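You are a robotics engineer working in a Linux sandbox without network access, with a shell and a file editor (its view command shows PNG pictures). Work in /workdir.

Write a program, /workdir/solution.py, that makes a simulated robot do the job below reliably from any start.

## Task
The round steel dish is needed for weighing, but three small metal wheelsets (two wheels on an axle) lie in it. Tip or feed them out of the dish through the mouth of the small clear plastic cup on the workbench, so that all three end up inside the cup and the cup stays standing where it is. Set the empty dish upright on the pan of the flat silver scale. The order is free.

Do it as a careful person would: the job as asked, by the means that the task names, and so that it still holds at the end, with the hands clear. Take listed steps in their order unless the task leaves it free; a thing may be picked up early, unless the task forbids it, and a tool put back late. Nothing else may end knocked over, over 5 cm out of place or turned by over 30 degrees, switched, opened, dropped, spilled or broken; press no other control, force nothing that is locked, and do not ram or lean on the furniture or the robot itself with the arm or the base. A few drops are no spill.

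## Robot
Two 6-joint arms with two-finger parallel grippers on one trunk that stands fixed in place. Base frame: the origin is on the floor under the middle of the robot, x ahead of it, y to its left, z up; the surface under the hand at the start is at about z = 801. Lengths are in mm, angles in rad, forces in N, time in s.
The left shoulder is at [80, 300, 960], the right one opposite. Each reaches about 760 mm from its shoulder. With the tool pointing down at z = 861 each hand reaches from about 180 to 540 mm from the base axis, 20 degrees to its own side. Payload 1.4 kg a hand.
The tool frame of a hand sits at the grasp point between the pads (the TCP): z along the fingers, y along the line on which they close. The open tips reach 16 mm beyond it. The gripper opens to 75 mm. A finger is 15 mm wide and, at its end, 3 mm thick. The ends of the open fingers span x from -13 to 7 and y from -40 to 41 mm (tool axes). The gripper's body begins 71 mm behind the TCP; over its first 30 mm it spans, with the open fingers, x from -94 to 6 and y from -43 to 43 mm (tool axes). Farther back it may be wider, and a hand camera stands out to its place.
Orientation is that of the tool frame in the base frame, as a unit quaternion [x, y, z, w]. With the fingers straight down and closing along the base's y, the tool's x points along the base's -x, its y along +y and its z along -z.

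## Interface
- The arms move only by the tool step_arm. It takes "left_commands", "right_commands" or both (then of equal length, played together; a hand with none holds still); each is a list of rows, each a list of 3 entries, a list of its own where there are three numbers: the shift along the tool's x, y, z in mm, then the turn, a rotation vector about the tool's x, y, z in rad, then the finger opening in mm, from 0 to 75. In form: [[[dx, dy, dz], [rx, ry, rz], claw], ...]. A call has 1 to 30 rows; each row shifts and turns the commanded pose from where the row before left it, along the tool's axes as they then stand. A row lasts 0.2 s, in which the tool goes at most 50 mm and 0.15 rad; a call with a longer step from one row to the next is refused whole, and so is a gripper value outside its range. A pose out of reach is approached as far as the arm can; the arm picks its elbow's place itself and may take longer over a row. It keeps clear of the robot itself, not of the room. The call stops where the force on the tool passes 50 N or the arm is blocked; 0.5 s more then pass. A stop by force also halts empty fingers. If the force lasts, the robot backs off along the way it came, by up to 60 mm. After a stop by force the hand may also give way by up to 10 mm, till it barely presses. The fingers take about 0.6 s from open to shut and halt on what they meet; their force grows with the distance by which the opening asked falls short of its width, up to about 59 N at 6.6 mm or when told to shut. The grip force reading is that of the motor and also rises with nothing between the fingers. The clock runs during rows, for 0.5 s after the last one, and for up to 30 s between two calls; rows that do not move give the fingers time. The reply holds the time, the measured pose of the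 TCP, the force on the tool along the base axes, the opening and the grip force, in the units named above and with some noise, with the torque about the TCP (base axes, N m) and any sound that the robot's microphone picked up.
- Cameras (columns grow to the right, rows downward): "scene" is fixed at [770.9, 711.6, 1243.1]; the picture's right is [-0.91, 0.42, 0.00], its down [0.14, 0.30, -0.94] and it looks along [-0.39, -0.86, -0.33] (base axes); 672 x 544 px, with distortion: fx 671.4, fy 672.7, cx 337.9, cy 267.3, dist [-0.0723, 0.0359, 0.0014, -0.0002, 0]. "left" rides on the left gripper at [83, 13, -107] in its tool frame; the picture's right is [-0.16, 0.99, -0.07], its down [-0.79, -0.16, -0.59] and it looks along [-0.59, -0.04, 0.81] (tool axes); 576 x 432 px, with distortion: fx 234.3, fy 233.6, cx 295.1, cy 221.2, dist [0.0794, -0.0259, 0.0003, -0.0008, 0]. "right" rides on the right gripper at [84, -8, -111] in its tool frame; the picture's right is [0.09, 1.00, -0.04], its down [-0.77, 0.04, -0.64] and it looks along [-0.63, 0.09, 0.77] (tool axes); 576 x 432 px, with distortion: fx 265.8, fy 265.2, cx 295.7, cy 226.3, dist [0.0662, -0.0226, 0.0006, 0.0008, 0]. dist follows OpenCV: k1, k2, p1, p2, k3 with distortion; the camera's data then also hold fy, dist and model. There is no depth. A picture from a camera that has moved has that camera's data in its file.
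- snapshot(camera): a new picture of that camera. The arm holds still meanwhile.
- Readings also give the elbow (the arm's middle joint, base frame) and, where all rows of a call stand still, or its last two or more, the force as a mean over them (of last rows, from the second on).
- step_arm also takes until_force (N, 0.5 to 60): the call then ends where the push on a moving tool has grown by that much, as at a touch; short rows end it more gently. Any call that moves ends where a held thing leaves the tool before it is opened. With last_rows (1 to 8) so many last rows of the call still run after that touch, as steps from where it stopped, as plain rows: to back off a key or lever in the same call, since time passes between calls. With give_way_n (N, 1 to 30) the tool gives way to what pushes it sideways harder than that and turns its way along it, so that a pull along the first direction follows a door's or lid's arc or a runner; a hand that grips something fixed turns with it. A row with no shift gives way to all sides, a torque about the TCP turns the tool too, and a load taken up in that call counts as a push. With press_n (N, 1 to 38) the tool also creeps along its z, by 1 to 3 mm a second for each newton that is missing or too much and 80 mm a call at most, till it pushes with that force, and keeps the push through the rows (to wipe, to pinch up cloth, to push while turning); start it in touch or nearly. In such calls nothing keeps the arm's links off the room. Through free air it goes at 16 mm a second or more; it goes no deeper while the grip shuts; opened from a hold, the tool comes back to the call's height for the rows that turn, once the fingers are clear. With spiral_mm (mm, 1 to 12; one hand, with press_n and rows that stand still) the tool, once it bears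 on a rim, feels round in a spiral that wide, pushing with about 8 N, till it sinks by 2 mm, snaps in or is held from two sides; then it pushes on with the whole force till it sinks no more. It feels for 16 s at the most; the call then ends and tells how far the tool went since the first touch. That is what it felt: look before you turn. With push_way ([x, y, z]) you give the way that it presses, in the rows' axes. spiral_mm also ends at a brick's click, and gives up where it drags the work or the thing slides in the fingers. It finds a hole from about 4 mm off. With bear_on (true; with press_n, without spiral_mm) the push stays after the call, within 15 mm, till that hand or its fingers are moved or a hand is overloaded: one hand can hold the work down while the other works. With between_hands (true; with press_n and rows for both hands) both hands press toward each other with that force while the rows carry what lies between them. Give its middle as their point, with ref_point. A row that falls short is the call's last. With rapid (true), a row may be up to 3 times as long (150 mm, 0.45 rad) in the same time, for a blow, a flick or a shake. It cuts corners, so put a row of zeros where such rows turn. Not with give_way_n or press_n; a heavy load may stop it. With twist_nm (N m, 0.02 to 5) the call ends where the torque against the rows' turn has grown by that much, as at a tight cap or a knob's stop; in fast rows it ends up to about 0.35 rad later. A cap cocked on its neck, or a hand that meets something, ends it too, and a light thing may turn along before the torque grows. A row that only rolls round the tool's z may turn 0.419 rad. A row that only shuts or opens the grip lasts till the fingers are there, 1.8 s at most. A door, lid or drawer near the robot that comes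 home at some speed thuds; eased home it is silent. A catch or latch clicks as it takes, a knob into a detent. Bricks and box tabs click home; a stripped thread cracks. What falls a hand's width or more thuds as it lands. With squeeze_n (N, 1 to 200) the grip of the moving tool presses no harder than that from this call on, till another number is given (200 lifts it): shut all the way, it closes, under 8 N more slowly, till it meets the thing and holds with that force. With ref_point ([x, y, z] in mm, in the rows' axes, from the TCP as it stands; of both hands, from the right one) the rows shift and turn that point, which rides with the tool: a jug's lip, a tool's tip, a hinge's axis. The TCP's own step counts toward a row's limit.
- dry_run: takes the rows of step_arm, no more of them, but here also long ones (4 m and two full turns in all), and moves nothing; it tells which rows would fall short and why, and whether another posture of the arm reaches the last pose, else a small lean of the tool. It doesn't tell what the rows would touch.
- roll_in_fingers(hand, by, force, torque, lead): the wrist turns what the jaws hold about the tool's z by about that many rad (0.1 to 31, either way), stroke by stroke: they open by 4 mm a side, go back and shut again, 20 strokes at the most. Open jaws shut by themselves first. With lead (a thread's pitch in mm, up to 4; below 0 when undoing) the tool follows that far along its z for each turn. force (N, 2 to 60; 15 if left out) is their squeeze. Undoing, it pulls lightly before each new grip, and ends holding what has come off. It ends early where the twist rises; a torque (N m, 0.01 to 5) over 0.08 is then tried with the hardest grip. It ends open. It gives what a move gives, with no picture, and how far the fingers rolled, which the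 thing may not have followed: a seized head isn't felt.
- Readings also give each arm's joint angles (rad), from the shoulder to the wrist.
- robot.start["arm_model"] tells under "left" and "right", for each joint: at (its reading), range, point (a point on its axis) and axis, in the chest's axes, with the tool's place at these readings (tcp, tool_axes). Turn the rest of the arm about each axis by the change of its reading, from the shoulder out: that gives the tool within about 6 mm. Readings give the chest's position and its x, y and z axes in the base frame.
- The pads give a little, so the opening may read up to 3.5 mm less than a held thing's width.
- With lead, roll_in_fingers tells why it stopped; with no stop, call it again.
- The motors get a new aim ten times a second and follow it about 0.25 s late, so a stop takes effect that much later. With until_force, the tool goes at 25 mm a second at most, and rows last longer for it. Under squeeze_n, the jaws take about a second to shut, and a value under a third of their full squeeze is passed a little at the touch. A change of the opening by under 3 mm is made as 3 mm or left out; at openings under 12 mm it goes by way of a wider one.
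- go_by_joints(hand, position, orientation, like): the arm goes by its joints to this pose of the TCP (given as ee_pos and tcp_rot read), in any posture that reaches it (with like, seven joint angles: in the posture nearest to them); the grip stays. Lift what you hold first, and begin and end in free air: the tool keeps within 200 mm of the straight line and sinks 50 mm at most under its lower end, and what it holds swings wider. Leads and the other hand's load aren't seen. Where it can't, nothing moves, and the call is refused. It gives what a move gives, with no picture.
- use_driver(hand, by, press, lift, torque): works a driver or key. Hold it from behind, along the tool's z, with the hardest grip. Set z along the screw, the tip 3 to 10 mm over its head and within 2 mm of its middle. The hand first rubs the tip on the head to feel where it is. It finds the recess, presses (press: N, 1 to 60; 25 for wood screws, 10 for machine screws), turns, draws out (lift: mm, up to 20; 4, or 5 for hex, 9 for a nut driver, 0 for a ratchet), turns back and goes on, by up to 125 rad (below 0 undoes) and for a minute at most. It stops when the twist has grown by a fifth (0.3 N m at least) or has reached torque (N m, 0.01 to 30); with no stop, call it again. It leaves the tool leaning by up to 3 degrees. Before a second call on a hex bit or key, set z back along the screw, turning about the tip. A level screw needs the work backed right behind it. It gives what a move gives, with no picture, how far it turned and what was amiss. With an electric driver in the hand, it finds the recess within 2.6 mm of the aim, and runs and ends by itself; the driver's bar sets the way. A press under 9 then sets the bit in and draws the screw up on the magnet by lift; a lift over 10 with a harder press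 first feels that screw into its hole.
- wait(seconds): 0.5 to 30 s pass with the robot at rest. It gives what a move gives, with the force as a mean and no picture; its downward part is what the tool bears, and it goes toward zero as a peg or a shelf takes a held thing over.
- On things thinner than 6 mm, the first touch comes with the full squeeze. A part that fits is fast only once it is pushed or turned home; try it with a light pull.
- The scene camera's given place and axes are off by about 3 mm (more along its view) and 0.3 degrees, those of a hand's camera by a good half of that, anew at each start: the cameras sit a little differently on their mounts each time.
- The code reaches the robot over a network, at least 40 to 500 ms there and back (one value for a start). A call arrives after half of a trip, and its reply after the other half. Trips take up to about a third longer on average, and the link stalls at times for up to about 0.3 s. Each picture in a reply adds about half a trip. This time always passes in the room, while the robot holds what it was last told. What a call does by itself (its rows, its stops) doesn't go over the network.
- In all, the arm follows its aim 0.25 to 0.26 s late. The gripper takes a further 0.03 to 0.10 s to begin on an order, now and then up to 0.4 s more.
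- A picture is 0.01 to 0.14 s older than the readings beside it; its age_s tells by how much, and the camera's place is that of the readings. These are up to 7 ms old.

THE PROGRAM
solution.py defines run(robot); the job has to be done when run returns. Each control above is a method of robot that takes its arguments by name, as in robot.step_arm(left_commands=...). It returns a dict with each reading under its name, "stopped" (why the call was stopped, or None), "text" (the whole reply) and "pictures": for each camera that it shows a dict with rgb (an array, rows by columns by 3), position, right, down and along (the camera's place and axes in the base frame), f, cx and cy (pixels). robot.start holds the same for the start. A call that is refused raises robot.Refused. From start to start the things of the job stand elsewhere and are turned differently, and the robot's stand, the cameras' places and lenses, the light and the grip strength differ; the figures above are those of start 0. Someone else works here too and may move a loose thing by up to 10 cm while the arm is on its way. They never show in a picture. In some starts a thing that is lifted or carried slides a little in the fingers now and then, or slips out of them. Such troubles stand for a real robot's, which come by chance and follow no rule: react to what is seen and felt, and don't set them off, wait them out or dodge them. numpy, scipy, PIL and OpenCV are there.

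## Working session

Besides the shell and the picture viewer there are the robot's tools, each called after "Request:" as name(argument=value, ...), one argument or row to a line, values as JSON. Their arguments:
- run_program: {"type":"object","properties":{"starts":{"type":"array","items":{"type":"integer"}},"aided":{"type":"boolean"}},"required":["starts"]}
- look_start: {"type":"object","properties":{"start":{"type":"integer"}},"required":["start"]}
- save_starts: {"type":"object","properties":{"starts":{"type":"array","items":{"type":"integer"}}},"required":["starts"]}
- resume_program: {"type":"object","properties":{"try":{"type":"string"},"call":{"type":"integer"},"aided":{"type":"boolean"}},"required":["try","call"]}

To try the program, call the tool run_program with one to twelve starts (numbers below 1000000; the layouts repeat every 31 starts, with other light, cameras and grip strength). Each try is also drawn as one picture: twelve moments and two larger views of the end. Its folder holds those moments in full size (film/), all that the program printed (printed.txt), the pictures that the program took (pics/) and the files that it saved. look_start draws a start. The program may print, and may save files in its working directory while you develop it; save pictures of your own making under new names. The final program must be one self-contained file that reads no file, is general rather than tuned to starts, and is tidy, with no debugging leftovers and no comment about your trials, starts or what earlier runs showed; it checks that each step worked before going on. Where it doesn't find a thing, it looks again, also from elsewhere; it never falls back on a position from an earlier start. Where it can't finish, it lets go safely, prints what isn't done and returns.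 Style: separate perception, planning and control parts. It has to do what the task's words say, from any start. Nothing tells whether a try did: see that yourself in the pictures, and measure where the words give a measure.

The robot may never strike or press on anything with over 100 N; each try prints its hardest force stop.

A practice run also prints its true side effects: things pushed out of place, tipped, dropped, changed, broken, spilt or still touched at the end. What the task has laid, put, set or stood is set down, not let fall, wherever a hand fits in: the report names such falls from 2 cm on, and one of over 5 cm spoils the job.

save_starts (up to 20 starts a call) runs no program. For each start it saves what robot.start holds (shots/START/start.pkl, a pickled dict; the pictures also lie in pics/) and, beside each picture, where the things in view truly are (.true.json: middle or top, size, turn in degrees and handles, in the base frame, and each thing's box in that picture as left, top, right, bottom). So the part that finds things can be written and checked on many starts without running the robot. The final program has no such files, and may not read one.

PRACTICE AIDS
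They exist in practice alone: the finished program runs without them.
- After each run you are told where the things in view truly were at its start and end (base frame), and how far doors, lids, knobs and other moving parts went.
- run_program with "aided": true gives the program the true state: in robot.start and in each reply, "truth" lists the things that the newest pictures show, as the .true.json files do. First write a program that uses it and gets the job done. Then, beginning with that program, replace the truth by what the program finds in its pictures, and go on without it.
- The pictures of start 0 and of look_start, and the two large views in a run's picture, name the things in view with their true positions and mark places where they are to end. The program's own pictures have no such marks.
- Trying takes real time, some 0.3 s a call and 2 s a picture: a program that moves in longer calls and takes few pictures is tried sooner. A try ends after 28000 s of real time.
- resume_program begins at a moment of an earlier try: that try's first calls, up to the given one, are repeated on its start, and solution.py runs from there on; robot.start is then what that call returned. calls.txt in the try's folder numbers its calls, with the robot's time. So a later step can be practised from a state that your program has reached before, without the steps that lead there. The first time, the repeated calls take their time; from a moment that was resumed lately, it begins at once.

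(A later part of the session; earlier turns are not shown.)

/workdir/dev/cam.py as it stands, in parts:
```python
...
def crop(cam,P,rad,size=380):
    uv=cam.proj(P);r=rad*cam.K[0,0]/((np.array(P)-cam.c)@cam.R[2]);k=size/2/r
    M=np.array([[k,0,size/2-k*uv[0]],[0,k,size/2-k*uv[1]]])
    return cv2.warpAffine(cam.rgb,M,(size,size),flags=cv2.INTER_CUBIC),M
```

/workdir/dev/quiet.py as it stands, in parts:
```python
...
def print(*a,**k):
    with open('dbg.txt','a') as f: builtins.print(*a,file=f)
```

Request:
run_program(
  starts=[124015,124017,124018,124021,124022,124024,124025,124026,124030],
)

```text
start 124015: the program ran to its end; ended at 199 s after 146 calls; force stops 0; side effects: none; picture: runs/032_start124015/film.png
truly, at the start (base frame, mm): spare wheelset middle [538.0, 173.0, 777.0], turned -99.0 degrees; mixing cup middle [399.0, 15.0, 782.0], turned 26.0 degrees; spare wheelset middle [529.0, 120.0, 777.0], turned -99.0 degrees; spare wheelset middle [496.0, 153.0, 777.0], turned -99.0 degrees; steel parts dish middle [519.0, 149.0, 778.0], turned -99.0 degrees; kitchen scale pan top [490.0, -231.0, 775.0], turned -96.0 degrees; kitchen scale tare button middle [385.0, -273.0, 776.0], slid to -0.0 (shut 0.0, open 2.0); kitchen scale middle [472.0, -229.0, 767.0], turned -96.0 degrees
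truly, at the end (base frame, mm): spare wheelset middle [402.0, 20.0, 767.0], turned 72.0 degrees; mixing cup middle [398.0, 15.0, 782.0], turned 25.0 degrees; spare wheelset middle [395.0, 14.0, 767.0], turned -100.0 degrees; spare wheelset middle [397.0, 7.0, 767.0], turned 80.0 degrees; steel parts dish middle [500.0, -234.0, 796.0], turned -134.0 degrees; kitchen scale pan top [490.0, -231.0, 775.0], turned -96.0 degrees; kitchen scale tare button middle [385.0, -273.0, 776.0], slid to -0.0 (shut 0.0, open 2.0); kitchen scale middle [472.0, -229.0, 767.0], turned -96.0 degrees
truly, parts that move: kitchen scale tare button slides from 0 (shut) to 2 (open) mm: -0 at the start, -0 to -0 on the way, -0 at the end; motor flywheel turns from 0 (shut) to 360 (open) degrees: 0 at the start, 0 to 0 on the way, 0 at the end; rear truck turns from 0 (shut) to 4 (open) degrees: 0 at the start, 0 to 0 on the way, 0 at the end; wire harness turns from -100 (shut) to 0 (open) degrees: -0 at the start, -0 to -0 on the way, -0 at the end; harness socket turns from -25 (shut) to 90 (open) degrees: -25 at the start, -25 to -25 on the way, -25 at the end; top pedestal drawer slides from 0 (shut) to 437 (open) mm: 0 at the start, 0 to 0 on the way, 0 at the end; front truck turns from 0 (shut) to 4 (open) degrees: -0 at the start, -0 to -0 on the way, -0 at the end; second stand right roller turns from 0 (shut) to 360 (open) degrees: -0.3 at the start, -0.3 to -0.3 on the way, -0.3 at the end

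start 124017: the program ran to its end; ended at 251 s after 141 calls; force stops 0; side effects: none; picture: runs/032_start124017/film.png
truly, at the start (base frame, mm): spare wheelset middle [484.0, 154.0, 841.0], turned -96.0 degrees; mixing cup middle [359.0, -99.0, 847.0], turned 74.0 degrees; spare wheelset middle [477.0, 97.0, 841.0], turned -96.0 degrees; spare wheelset middle [439.0, 130.0, 841.0], turned -96.0 degrees; steel parts dish middle [465.0, 127.0, 842.0], turned -96.0 degrees; kitchen scale pan top [441.0, -299.0, 839.0], turned -80.0 degrees; kitchen scale middle [423.0, -302.0, 830.0], turned -80.0 degrees; kitchen scale tare button middle [345.0, -374.0, 840.0], slid to -0.0 (shut 0.0, open 2.0); steel probe middle [641.0, 374.0, 823.0], turned -29.0 degrees; soldering iron cord middle [708.0, -274.0, 825.0]; soldering iron middle [761.0, -162.0, 859.0], turned 0.0 degrees; soldering iron stand middle [778.0, -162.0, 845.0], turned -90.0 degrees; wedge foam cradle middle [798.0, 464.0, 847.0]; locomotive shell middle [810.0, 466.0, 887.0], turned -78.0 degrees
truly, at the end (base frame, mm): mixing cup middle [359.0, -101.0, 847.0], turned 75.0 degrees; spare wheelset middle [354.0, -97.0, 833.0], turned -116.0 degrees; spare wheelset middle [358.0, -107.0, 830.0], turned -65.0 degrees; steel parts dish middle [450.0, -302.0, 861.0], turned -145.0 degrees; kitchen scale pan top [441.0, -299.0, 839.0], turned -80.0 degrees; kitchen scale tare button middle [344.0, -374.0, 840.0], slid to -0.0 (shut 0.0, open 2.0); kitchen scale middle [423.0, -302.0, 830.0], turned -80.0 degrees; steel probe middle [641.0, 374.0, 823.0], turned -29.0 degrees
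truly, parts that move: kitchen scale tare button slides from 0 (shut) to 2 (open) mm: -0 at the start, -0 to -0 on the way, -0 at the end; rear coupler turns from 0 (shut) to 18 (open) degrees: 0 at the start, 0 to 0 on the way, 0 at the end; rear truck turns from 0 (shut) to 4 (open) degrees: 0 at the start, 0 to 0 on the way, 0 at the end; motor flywheel turns from 0 (shut) to 360 (open) degrees: 0 at the start, 0 to 0 on the way, 0 at the end; rear truck trailing wheelset turns from 0 (shut) to 360 (open) degrees: 0 at the start, 0 to 0 on the way, 0 at the end; top pedestal drawer slides from 0 (shut) to 473 (open) mm: 0 at the start, 0 to 0 on the way, 0 at the end; rear truck leading wheelset turns from 0 (shut) to 360 (open) degrees: 0 at the start, 0 to 0 on the way, 0 at the end; fourth stand right roller turns from 0 (shut) to 360 (open) degrees: 0.1 at the start, 0.1 to 0.1 on the way, 0.1 at the end

start 124018: the program ran to its end; ended at 278 s after 150 calls; force stops 0; side effects: none; picture: runs/032_start124018/film.png
truly, at the start (base frame, mm): spare wheelset middle [518.0, 183.0, 855.0], turned -74.0 degrees; mixing cup middle [450.0, -4.0, 861.0], turned -14.0 degrees; spare wheelset middle [534.0, 126.0, 855.0], turned -74.0 degrees; spare wheelset middle [485.0, 143.0, 855.0], turned -74.0 degrees; steel parts dish middle [511.0, 150.0, 857.0], turned -74.0 degrees; kitchen scale pan top [471.0, -267.0, 854.0], turned -89.0 degrees; kitchen scale tare button middle [363.0, -328.0, 855.0], slid to -0.0 (shut 0.0, open 2.0); kitchen scale middle [452.0, -268.0, 844.0], turned -89.0 degrees; soldering iron cord middle [738.0, -255.0, 839.0]; soldering iron middle [805.0, -149.0, 874.0], turned -3.0 degrees; sound decoder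 middle [819.0, 446.0, 898.0], turned -80.0 degrees; motor flywheel middle [818.0, 448.0, 881.0], turned to 0.0 degrees (shut 0.0, open 360.0); locomotive chassis middle [819.0, 443.0, 877.0], turned -80.0 degrees; soldering iron stand middle [823.0, -150.0, 860.0], turned -93.0 degrees
truly, at the end (base frame, mm): spare wheelset middle [453.0, -3.0, 845.0], turned -10.0 degrees; mixing cup middle [450.0, -5.0, 861.0], turned -14.0 degrees; spare wheelset middle [453.0, 2.0, 846.0], turned 92.0 degrees; spare wheelset middle [448.0, -5.0, 846.0], turned -88.0 degrees; steel parts dish middle [480.0, -272.0, 876.0], turned -116.0 degrees; kitchen scale pan top [471.0, -267.0, 854.0], turned -89.0 degrees; kitchen scale tare button middle [363.0, -328.0, 855.0], slid to -0.0 (shut 0.0, open 2.0); kitchen scale middle [452.0, -268.0, 844.0], turned -89.0 degrees
truly, parts that move: kitchen scale tare button slides from 0 (shut) to 2 (open) mm: -0 at the start, -0 to -0 on the way, -0 at the end; motor flywheel turns from 0 (shut) to 360 (open) degrees: 0 at the start, 0 to 0 on the way, 0 at the end; rear truck turns from 0 (shut) to 4 (open) degrees: 0 at the start, 0 to 0 on the way, 0 at the end; rear coupler turns from 0 (shut) to 18 (open) degrees: 0 at the start, 0 to 0 on the way, 0 at the end; top pedestal drawer slides from 0 (shut) to 482 (open) mm: 0 at the start, 0 to 0 on the way, 0 at the end; harness socket turns from -25 (shut) to 90 (open) degrees: -25 at the start, -25 to -25 on the way, -25 at the end; front truck turns from 0 (shut) to 4 (open) degrees: -0 at the start, -0 to -0 on the way, -0 at the end; second stand right roller turns from 0 (shut) to 360 (open) degrees: -0.3 at the start, -0.3 to -0.3 on the way, -0.3 at the end

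start 124021: the program ran to its end; ended at 281 s after 159 calls; force stops 0; side effects: none; picture: runs/032_start124021/film.png
truly, at the start (base frame, mm): spare wheelset middle [517.0, 245.0, 750.0], turned -96.0 degrees; mixing cup middle [437.0, 0.0, 755.0], turned -127.0 degrees; spare wheelset middle [511.0, 193.0, 750.0], turned -96.0 degrees; spare wheelset middle [477.0, 223.0, 750.0], turned -96.0 degrees; steel parts dish middle [500.0, 220.0, 751.0], turned -96.0 degrees; kitchen scale pan top [537.0, -176.0, 748.0], turned -96.0 degrees; kitchen scale tare button middle [435.0, -217.0, 749.0], slid to -0.0 (shut 0.0, open 2.0); kitchen scale middle [520.0, -175.0, 740.0], turned -96.0 degrees
truly, at the end (base frame, mm): spare wheelset middle [439.0, -1.0, 740.0], turned -76.0 degrees; mixing cup middle [437.0, 0.0, 755.0], turned -125.0 degrees; spare wheelset middle [434.0, 1.0, 742.0], turned -138.0 degrees; spare wheelset middle [444.0, -1.0, 742.0], turned -13.0 degrees; steel parts dish middle [539.0, -178.0, 768.0], turned -140.0 degrees; kitchen scale pan top [537.0, -176.0, 748.0], turned -96.0 degrees; kitchen scale tare button middle [435.0, -217.0, 749.0], slid to -0.0 (shut 0.0, open 2.0); kitchen scale middle [520.0, -175.0, 740.0], turned -96.0 degrees
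truly, parts that move: kitchen scale tare button slides from 0 (shut) to 2 (open) mm: -0 at the start, -0 to -0 on the way, -0 at the end; rear truck turns from 0 (shut) to 4 (open) degrees: 0 at the start, 0 to 0 on the way, 0 at the end; motor flywheel turns from 0 (shut) to 360 (open) degrees: 0 at the start, 0 to 0 on the way, 0 at the end; harness socket turns from -25 (shut) to 90 (open) degrees: -25 at the start, -25 to -25 on the way, -25 at the end; wire harness turns from -100 (shut) to 0 (open) degrees: -0 at the start, -0 to -0 on the way, -0 at the end; rear coupler turns from 0 (shut) to 18 (open) degrees: 0 at the start, 0 to 0 on the way, 0 at the end; top pedestal drawer slides from 0 (shut) to 423 (open) mm: 0 at the start, 0 to 0 on the way, 0 at the end; second stand right roller turns from 0 (shut) to 360 (open) degrees: -0.3 at the start, -0.3 to -0.3 on the way, -0.3 at the end

start 124022: the program ran to its end; ended at 270 s after 149 calls; force stops 0; side effects: none; picture: runs/032_start124022/film.png
truly, at the start (base frame, mm): spare wheelset middle [528.0, 189.0, 832.0], turned -100.0 degrees; mixing cup middle [388.0, -41.0, 838.0], turned -57.0 degrees; spare wheelset middle [518.0, 132.0, 832.0], turned -100.0 degrees; spare wheelset middle [482.0, 168.0, 832.0], turned -100.0 degrees; steel parts dish middle [508.0, 163.0, 834.0], turned -100.0 degrees; kitchen scale pan top [503.0, -261.0, 831.0], turned -79.0 degrees; kitchen scale tare button middle [407.0, -337.0, 832.0], slid to -0.0 (shut 0.0, open 2.0); kitchen scale middle [485.0, -265.0, 821.0], turned -79.0 degrees; soldering iron cord middle [743.0, -240.0, 816.0]; motor flywheel middle [770.0, 465.0, 858.0], turned to 0.0 degrees (shut 0.0, open 360.0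); locomotive chassis middle [772.0, 460.0, 853.0], turned -75.0 degrees; front truck middle [753.0, 530.0, 840.0], turned to -0.0 degrees (shut 0.0, open 4.0); soldering iron middle [808.0, -121.0, 851.0], turned 2.0 degrees; roller stand middle [749.0, 543.0, 821.0], turned -75.0 degrees
truly, at the end (base frame, mm): spare wheelset middle [382.0, -45.0, 822.0], turned -143.0 degrees; mixing cup middle [388.0, -41.0, 838.0], turned -56.0 degrees; spare wheelset middle [392.0, -42.0, 822.0], turned 70.0 degrees; spare wheelset middle [391.0, -33.0, 822.0], turned -113.0 degrees; steel parts dish middle [516.0, -264.0, 852.0], turned -140.0 degrees; kitchen scale pan top [503.0, -261.0, 831.0], turned -79.0 degrees; kitchen scale tare button middle [407.0, -337.0, 832.0], slid to -0.0 (shut 0.0, open 2.0); kitchen scale middle [485.0, -265.0, 821.0], turned -79.0 degrees
truly, parts that move: kitchen scale tare button slides from 0 (shut) to 2 (open) mm: -0 at the start, -0 to -0 on the way, -0 at the end; motor flywheel turns from 0 (shut) to 360 (open) degrees: 0 at the start, 0 to 0 on the way, 0 at the end; front truck turns from 0 (shut) to 4 (open) degrees: -0 at the start, -0 to -0 on the way, -0 at the end; rear coupler turns from 0 (shut) to 18 (open) degrees: -0 at the start, -0 to -0 on the way, -0 at the end; rear truck turns from 0 (shut) to 4 (open) degrees: 0 at the start, 0 to 0 on the way, 0 at the end; rear truck trailing wheelset turns from 0 (shut) to 360 (open) degrees: 0 at the start, 0 to 0 on the way, 0 at the end; top pedestal drawer slides from 0 (shut) to 473 (open) mm: 0 at the start, 0 to 0 on the way, 0 at the end; rear truck leading wheelset turns from 0 (shut) to 360 (open) degrees: 0 at the start, 0 to 0 on the way, 0 at the end

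start 124024: the program ran to its end; ended at 234 s after 153 calls; force stops 0; side effects: none; picture: runs/032_start124024/film.png
truly, at the start (base frame, mm): spare wheelset middle [502.0, 215.0, 820.0], turned -83.0 degrees; mixing cup middle [420.0, -23.0, 825.0], turned -5.0 degrees; spare wheelset middle [508.0, 158.0, 820.0], turned -83.0 degrees; spare wheelset middle [464.0, 182.0, 820.0], turned -83.0 degrees; steel parts dish middle [490.0, 185.0, 821.0], turned -83.0 degrees; kitchen scale pan top [444.0, -251.0, 818.0], turned -113.0 degrees; kitchen scale middle [427.0, -244.0, 809.0], turned -113.0 degrees; kitchen scale tare button middle [324.0, -262.0, 819.0], slid to -0.0 (shut 0.0, open 2.0); soldering iron cord middle [697.0, -230.0, 804.0]; soldering iron middle [768.0, -126.0, 838.0], turned -4.0 degrees; roller stand middle [799.0, 370.0, 809.0], turned -80.0 degrees; sound decoder middle [784.0, 451.0, 861.0], turned -80.0 degrees; motor flywheel middle [784.0, 453.0, 845.0], turned to 0.0 degrees (shut 0.0, open 360.0); locomotive chassis middle [785.0, 448.0, 841.0], turned -80.0 degrees; soldering iron stand middle [786.0, -126.0, 824.0], turned -94.0 degrees; wire harness middle [779.0, 495.0, 877.0], turned to -0.0 degrees (shut -100.0, open 0.0)
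truly, at the end (base frame, mm): spare wheelset middle [413.0, -27.0, 809.0], turned -147.0 degrees; mixing cup middle [420.0, -22.0, 825.0], turned -5.0 degrees; spare wheelset middle [426.0, -26.0, 812.0], turned 176.0 degrees; spare wheelset middle [424.0, -24.0, 809.0], turned 51.0 degrees; steel parts dish middle [454.0, -254.0, 840.0], turned -127.0 degrees; kitchen scale pan top [444.0, -251.0, 818.0], turned -113.0 degrees; kitchen scale tare button middle [324.0, -262.0, 819.0], slid to -0.0 (shut 0.0, open 2.0); kitchen scale middle [427.0, -244.0, 809.0], turned -113.0 degrees
truly, parts that move: kitchen scale tare button slides from 0 (shut) to 2 (open) mm: -0 at the start, -0 to -0 on the way, -0 at the end; motor flywheel turns from 0 (shut) to 360 (open) degrees: 0 at the start, 0 to 0 on the way, 0 at the end; wire harness turns from -100 (shut) to 0 (open) degrees: -0 at the start, -0 to -0 on the way, -0 at the end; rear truck turns from 0 (shut) to 4 (open) degrees: 0 at the start, 0 to 0 on the way, 0 at the end; orange motor lead turns from 0 (shut) to 40 (open) degrees: 0 at the start, 0 to 0 on the way, 0 at the end; second stand right roller turns from 0 (shut) to 360 (open) degrees: -0.3 at the start, -0.3 to -0.3 on the way, -0.3 at the end; harness socket turns from -25 (shut) to 90 (open) degrees: -25 at the start, -25 to -25 on the way, -25 at the end; front truck trailing wheelset turns from 0 (shut) to 360 (open) degrees: 0 at the start, 0 to 0 on the way, 0 at the end

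start 124025: the program ran to its end; ended at 235 s after 146 calls; force stops 0; side effects: none; picture: runs/032_start124025/film.png
truly, at the start (base frame, mm): spare wheelset middle [450.0, 214.0, 747.0], turned -79.0 degrees; mixing cup middle [368.0, 17.0, 752.0], turned 130.0 degrees; spare wheelset middle [460.0, 162.0, 747.0], turned -79.0 degrees; spare wheelset middle [418.0, 181.0, 747.0], turned -79.0 degrees; steel parts dish middle [441.0, 186.0, 748.0], turned -79.0 degrees; kitchen scale pan top [478.0, -196.0, 745.0], turned -90.0 degrees; kitchen scale tare button middle [380.0, -248.0, 746.0], slid to -0.0 (shut 0.0, open 2.0); kitchen scale middle [461.0, -196.0, 737.0], turned -90.0 degrees; steel probe middle [612.0, 438.0, 731.0], turned -43.0 degrees
truly, at the end (base frame, mm): spare wheelset middle [374.0, 17.0, 737.0], turned 85.0 degrees; mixing cup middle [370.0, 16.0, 752.0], turned 130.0 degrees; spare wheelset middle [377.0, 11.0, 743.0], turned -97.0 degrees; spare wheelset middle [361.0, 17.0, 743.0], turned -34.0 degrees; steel parts dish middle [484.0, -197.0, 765.0], turned -124.0 degrees; kitchen scale pan top [478.0, -196.0, 745.0], turned -90.0 degrees; kitchen scale tare button middle [380.0, -248.0, 746.0], slid to -0.0 (shut 0.0, open 2.0); kitchen scale middle [461.0, -196.0, 737.0], turned -90.0 degrees; steel probe middle [612.0, 438.0, 731.0], turned -43.0 degrees
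truly, parts that move: kitchen scale tare button slides from 0 (shut) to 2 (open) mm: -0 at the start, -0 to -0 on the way, -0 at the end; rear truck turns from 0 (shut) to 4 (open) degrees: 0 at the start, 0 to 0 on the way, 0 at the end; rear truck swivel turns from 0 (shut) to 9 (open) degrees: -0 at the start, -0 to -0 on the way, -0 at the end; motor flywheel turns from 0 (shut) to 360 (open) degrees: 0 at the start, 0 to 0 on the way, 0 at the end; rear coupler turns from 0 (shut) to 18 (open) degrees: 0 at the start, 0 to 0 on the way, 0 at the end; top pedestal drawer slides from 0 (shut) to 429 (open) mm: 0 at the start, 0 to 0 on the way, 0 at the end; wire harness turns from -100 (shut) to 0 (open) degrees: -0 at the start, -0 to -0 on the way, -0 at the end; harness socket turns from -25 (shut) to 90 (open) degrees: -25 at the start, -25 to -25 on the way, -25 at the end

start 124026: the program ran to its end; ended at 254 s after 144 calls; force stops 0; side effects: none; picture: runs/032_start124026/film.png
truly, at the start (base frame, mm): spare wheelset middle [498.0, 203.0, 822.0], turned -83.0 degrees; mixing cup middle [415.0, -85.0, 828.0], turned 37.0 degrees; spare wheelset middle [504.0, 146.0, 822.0], turned -83.0 degrees; spare wheelset middle [460.0, 170.0, 822.0], turned -83.0 degrees; steel parts dish middle [486.0, 173.0, 823.0], turned -83.0 degrees; kitchen scale pan top [504.0, -241.0, 820.0], turned -78.0 degrees; kitchen scale tare button middle [411.0, -318.0, 821.0], slid to -0.0 (shut 0.0, open 2.0); kitchen scale middle [486.0, -245.0, 811.0], turned -78.0 degrees; soldering iron cord middle [754.0, -258.0, 806.0]; motor flywheel middle [753.0, 466.0, 847.0], turned to 0.0 degrees (shut 0.0, open 360.0); locomotive chassis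 middle [754.0, 461.0, 843.0], turned -73.0 degrees; wire harness middle [743.0, 507.0, 879.0], turned to -0.0 degrees (shut -100.0, open 0.0); harness socket middle [741.0, 513.0, 893.0], turned to -25.0 degrees (shut -25.0, open 90.0); front truck middle [734.0, 529.0, 829.0], turned to -0.0 degrees (shut 0.0, open 4.0); soldering iron middle [806.0, -112.0, 840.0], turned 3.0 degrees; five-pin plug middle [774.0, 517.0, 861.0], turned -56.0 degrees
truly, at the end (base frame, mm): spare wheelset middle [423.0, -82.0, 811.0], turned -147.0 degrees; mixing cup middle [416.0, -87.0, 828.0], turned 37.0 degrees; spare wheelset middle [413.0, -95.0, 811.0], turned -108.0 degrees; spare wheelset middle [414.0, -82.0, 811.0], turned -159.0 degrees; steel parts dish middle [515.0, -243.0, 842.0], turned -130.0 degrees; kitchen scale pan top [504.0, -241.0, 820.0], turned -78.0 degrees; kitchen scale tare button middle [411.0, -318.0, 821.0], slid to -0.0 (shut 0.0, open 2.0); kitchen scale middle [486.0, -245.0, 811.0], turned -78.0 degrees
truly, parts that move: kitchen scale tare button slides from 0 (shut) to 2 (open) mm: -0 at the start, -0 to -0 on the way, -0 at the end; motor flywheel turns from 0 (shut) to 360 (open) degrees: 0 at the start, 0 to 0 on the way, 0 at the end; wire harness turns from -100 (shut) to 0 (open) degrees: -0 at the start, -0 to -0 on the way, -0 at the end; harness socket turns from -25 (shut) to 90 (open) degrees: -25 at the start, -25 to -25 on the way, -25 at the end; front truck turns from 0 (shut) to 4 (open) degrees: -0 at the start, -0 to -0 on the way, -0 at the end; rear truck turns from 0 (shut) to 4 (open) degrees: 0 at the start, 0 to 0 on the way, 0 at the end; top pedestal drawer slides from 0 (shut) to 467 (open) mm: 0 at the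 start, 0 to 0 on the way, 0 at the end; rear coupler turns from 0 (shut) to 18 (open) degrees: -0 at the start, -0 to -0 on the way, -0 at the end

start 124030: the program ran to its end; ended at 231 s after 154 calls; force stops 0; side effects: none; picture: runs/032_start124030/film.png
truly, at the start (base frame, mm): spare wheelset middle [484.0, 172.0, 832.0], turned -91.0 degrees; mixing cup middle [421.0, 30.0, 838.0], turned -67.0 degrees; spare wheelset middle [483.0, 113.0, 832.0], turned -91.0 degrees; spare wheelset middle [442.0, 144.0, 832.0], turned -91.0 degrees; steel parts dish middle [468.0, 143.0, 833.0], turned -91.0 degrees; kitchen scale pan top [495.0, -248.0, 830.0], turned -93.0 degrees; kitchen scale tare button middle [383.0, -300.0, 831.0], slid to -0.0 (shut 0.0, open 2.0); kitchen scale middle [476.0, -247.0, 821.0], turned -93.0 degrees; soldering iron cord middle [757.0, -269.0, 816.0]; sound decoder middle [740.0, 458.0, 874.0], turned -74.0 degrees; motor flywheel middle [739.0, 460.0, 858.0], turned to 0.0 degrees (shut 0.0, open 360.0); locomotive chassis middle [741.0, 455.0, 853.0], turned -74.0 degrees; wire harness middle [730.0, 503.0, 891.0], turned to -0.0 degrees (shut -100.0, open 0.0); harness socket middle [729.0, 509.0, 905.0], turned to -25.0 degrees (shut -25.0, open 90.0); front truck middle [721.0, 525.0, 840.0], turned to -0.0 degrees (shut 0.0, open 4.0); soldering iron middle [782.0, -131.0, 851.0], turned 2.0 degrees
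truly, at the end (base frame, mm): spare wheelset middle [426.0, 32.0, 821.0], turned -113.0 degrees; mixing cup middle [420.0, 30.0, 838.0], turned -67.0 degrees; spare wheelset middle [412.0, 27.0, 821.0], turned -155.0 degrees; spare wheelset middle [426.0, 33.0, 823.0], turned 127.0 degrees; steel parts dish middle [496.0, -246.0, 852.0], turned -130.0 degrees; kitchen scale pan top [495.0, -248.0, 830.0], turned -93.0 degrees; kitchen scale tare button middle [383.0, -300.0, 831.0], slid to -0.0 (shut 0.0, open 2.0); kitchen scale middle [476.0, -247.0, 821.0], turned -93.0 degrees
truly, parts that move: kitchen scale tare button slides from 0 (shut) to 2 (open) mm: -0 at the start, -0 to -0 on the way, -0 at the end; motor flywheel turns from 0 (shut) to 360 (open) degrees: 0 at the start, 0 to 0 on the way, 0 at the end; wire harness turns from -100 (shut) to 0 (open) degrees: -0 at the start, -0 to -0 on the way, -0 at the end; harness socket turns from -25 (shut) to 90 (open) degrees: -25 at the start, -25 to -25 on the way, -25 at the end; front truck turns from 0 (shut) to 4 (open) degrees: -0 at the start, -0 to -0 on the way, -0 at the end; rear coupler turns from 0 (shut) to 18 (open) degrees: 0 at the start, 0 to 0 on the way, 0 at the end; rear truck turns from 0 (shut) to 4 (open) degrees: 0 at the start, 0 to 0 on the way, 0 at the end; rear truck trailing wheelset turns from 0 (shut) to 360 (open) degrees: 0 at the start, 0 to 0 on the way, 0 at the end
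```

```bash
cd /workdir/runs && cat 03[012]_*/printed.txt | wc -c; python - <<'E'
from PIL import Image,ImageDraw
import glob,os
for run in sorted(glob.glob('03[012]_*')):
    fs=sorted(glob.glob(run+'/pics/*.png'))[3:]
    print(run,''.join(os.path.basename(f)[4].upper() if 'scene' not in f else '.' for f in fs))
def sheet(run,out,lo=0,n=64,w=8,s=(224,168)):
    fs=[f for f in sorted(glob.glob(f'{run}/pics/*.png'))[3:] if int(os.path.basename(f)[:3])>=lo][:n]
    W=Image.new('RGB',(w*s[0],((len(fs)+w-1)//w)*s[1]))
    for i,f in enumerate(fs):
        im=Image.open(f).convert('RGB').resize(s,Image.LANCZOS);ImageDraw.Draw(im).text((4,4),os.path.basename(f)[:-4],fill='red');W.paste(im,(i%w*s[0],i//w*s[1]))
    W.save(out)
sheet('031_start93005','/tmp/a.png');sheet('032_start124017','/tmp/b.png')
sheet('031_start93001','/tmp/c.png',n=72);sheet('031_start93006','/tmp/d.png');sheet('031_start93009','/tmp/e.png');sheet('031_start93003','/tmp/f.png')
E
```

```text
0
030_start62002 .LL.LLLLLLLLLLLLLLLLLLLLLRRRRRR.R.R.R.R.R.R.R.R.R.R.R.R.R.RR
030_start62004 .LLLLLLLLLLLLLLLLLLLLLRRRRRR.RRRRRRRRRRRR
030_start62007 .LLLLLLLLLLLLLLLLLLLLLRRRRRR.R.R.R.R.R.R.RRRRRRRRRRR
030_start62011 .LLLLLLLLLLLLLLLLLLLLLLRRRLLLLL.LLLRRRRRR.RRRRRRRRRRRR
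030_start62014 .LLLLLLLLLLLLLLLLLLLLLRRRRRR.R.R.R.R.R.R.RRRRRRRRRR
030_start62016 .LLLLLLLLLLLLLLLLLLLLLRRRRRR.RRRRRRRRRRRRRR
030_start62019 .LLLLLLLLLLLLLLLLLLLLLRRRRRR.RRRRRRRRRRRRRR
030_start62020 .LLLLLLLLLLLLLLLLLLLLLRRRRRR.RRRRRRRRRRRRR
030_start62023 .LLLLLLLLLLLLLLLLLLLLLLRRRRRR.R.R.R.R.R.RRRRRRRRRR
030_start62027 .LLLLLLLLLLLLLLLLLLLLLRRRRRR.RRRRRRRRRRRR
030_start62028 .LLLLLLLLLLLLLLLLLLLLLRRRRRRRRRRRRRRRRR
030_start62029 .LLLLLLLLLLLLLLLLLLLLLLRRRRRR.RRRRRRRRRRRRR
031_start93000 .LLLLLLLLLLLLLLLLLLLLLRRRRRR.R.R.R.R.RRRRRRRRRR
031_start93001 .LLLLLLLLLLLLLLLLLLLLLRRRLLLLL.LLLLLLRRRRRR.R.R.R.R.R.R.R.R.R.R.RRR
031_start93003 .LLLLLLLLLLLLLLLLLLLLLRRRLLLLL.LLLLLRRRRRRRRRRRRRRRR
031_start93005 .LLLLLLLLLLLLLLLLLLLLLRRRLLLLL.LLLRRRRRRRRRRRRRRRRRRR
031_start93006 .LLLLLLLLLLLLLLLLLLLLLLLLRRRRRR.R.RRRRRRRRRRRR
031_start93008 .LLLLLLLLLLLLLLLLLLLLLLRRRRRR.R.RRRRRRRRRRR
031_start93009 .LLLLLLLLLLLLLLLLLLLLLRRRRRR.R.RRRRRRRRRRRRRRRRRRRRR
031_start93010 .LLLLLLLLLLLLLLLLLLLLLLRRRRRRRRRRRRRRRRR
031_start93012 .LLL.LLLLLLLLLLLLLLLLLLLLLRRRRRR.RRRRRRRRRRRRR
031_start93013 .LLLLLLLLLLLLLLLLLLLLLRRRRRR.R.RRRRRRRRRRR
032_start124015 .LLLLLLLLLLLLLLLLLLLLLRRRRRR.RRRRRRRRRRRR
032_start124017 .LLLLLLLLLLLLLLLLLLLLLRRRRRRRRRRRRRRRRRR
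032_start124018 .LLLLLLLLLLLLLLLLLLLLLRRRRRR.R.RRRRRRRRRRRR
032_start124021 .LLLLLLLLLLLLLLLLLLLLLLRRRRRR.R.R.R.R.R.R.RRRRRRRR
032_start124022 .LLLLLLLLLLLLLLLLLLLLLRRRRRR.RRRRRRRRRRRRR
032_start124024 .LLLLLLLLLLLLLLLLLLLLLRRRRRR.R.R.R.R.R.RRRRRRRRRR
032_start124025 .LLLLLLLLLLLLLLLLLLLLLRRRRRR.R.RRRRRRRRRRR
032_start124026 .LLLLLLLLLLLLLLLLLLLLLRRRRRR.RRRRRRRRRRRRR
032_start124030 .LLLLLLLLLLLLLLLLLLLLLLRRRRRRRRRRRRRRRRRRR
```

View /tmp/a.png

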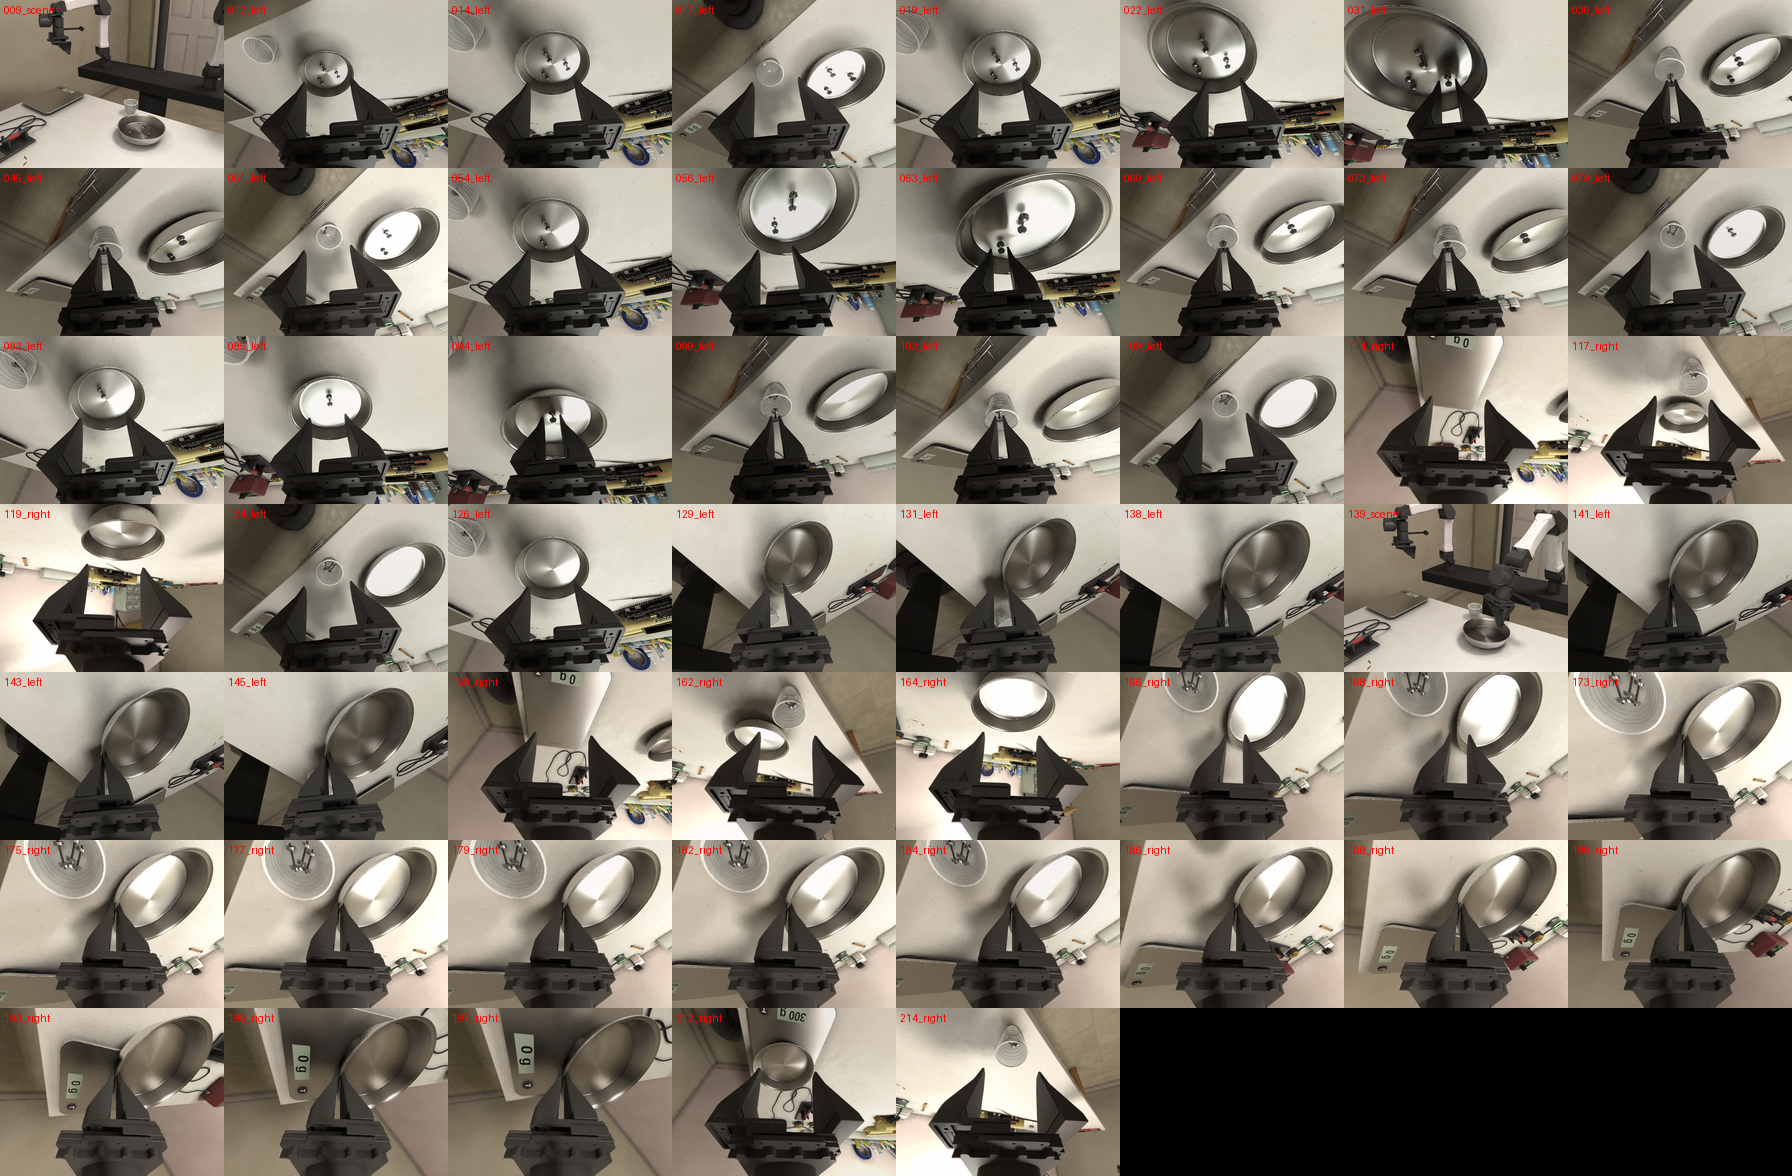

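View /tmp/b.png

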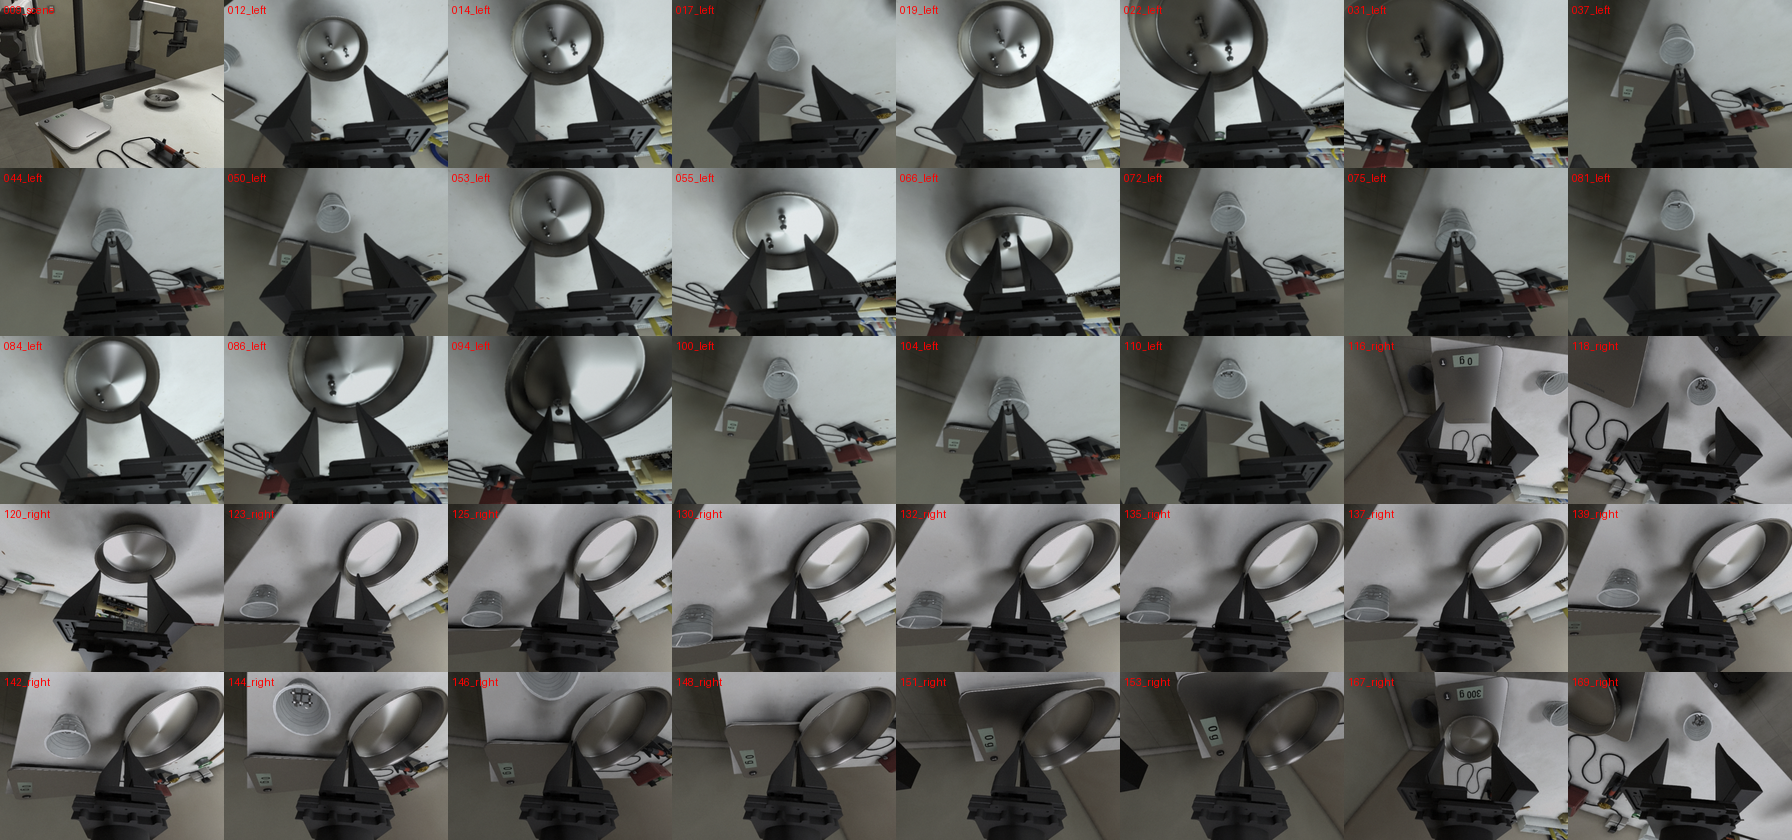

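```bash
cd /workdir/runs && python - <<'E'
from PIL import Image,ImageDraw
import glob,os
W=Image.new('RGB',(1200,500))
W.paste(Image.open('031_start93005/pics/177_right.png').convert('RGB').crop((90,0,294,170)).resize((600,500),Image.LANCZOS),(0,0))
W.paste(Image.open('032_start124017/pics/144_right.png').convert('RGB').crop((100,0,304,170)).resize((600,500),Image.LANCZOS),(600,0))
W.save('/tmp/a.png')
def pics(run,lo,n):return [f for f in sorted(glob.glob(f'{run}/pics/*.png'))[3:] if int(os.path.basename(f)[:3])>=lo][:n]
def sheet(fs,out,w=8,s=(224,168)):
    W=Image.new('RGB',(w*s[0],((len(fs)+w-1)//w)*s[1]))
    for i,f in enumerate(fs):
        im=Image.open(f).convert('RGB').resize(s,Image.LANCZOS);ImageDraw.Draw(im).text((4,4),f.split('/')[0][9:]+' '+os.path.basename(f)[:-4],fill='red');W.paste(im,(i%w*s[0],i//w*s[1]))
    W.save(out)
sheet(pics('031_start93009',0,99)[22:],'/tmp/b.png',w=6,s=(288,216))
sheet(pics('031_start93012',0,24)+pics('030_start62002',0,24)+pics('031_start93006',0,25)[1:],'/tmp/c.png')
E
```

```text
(no output)
```

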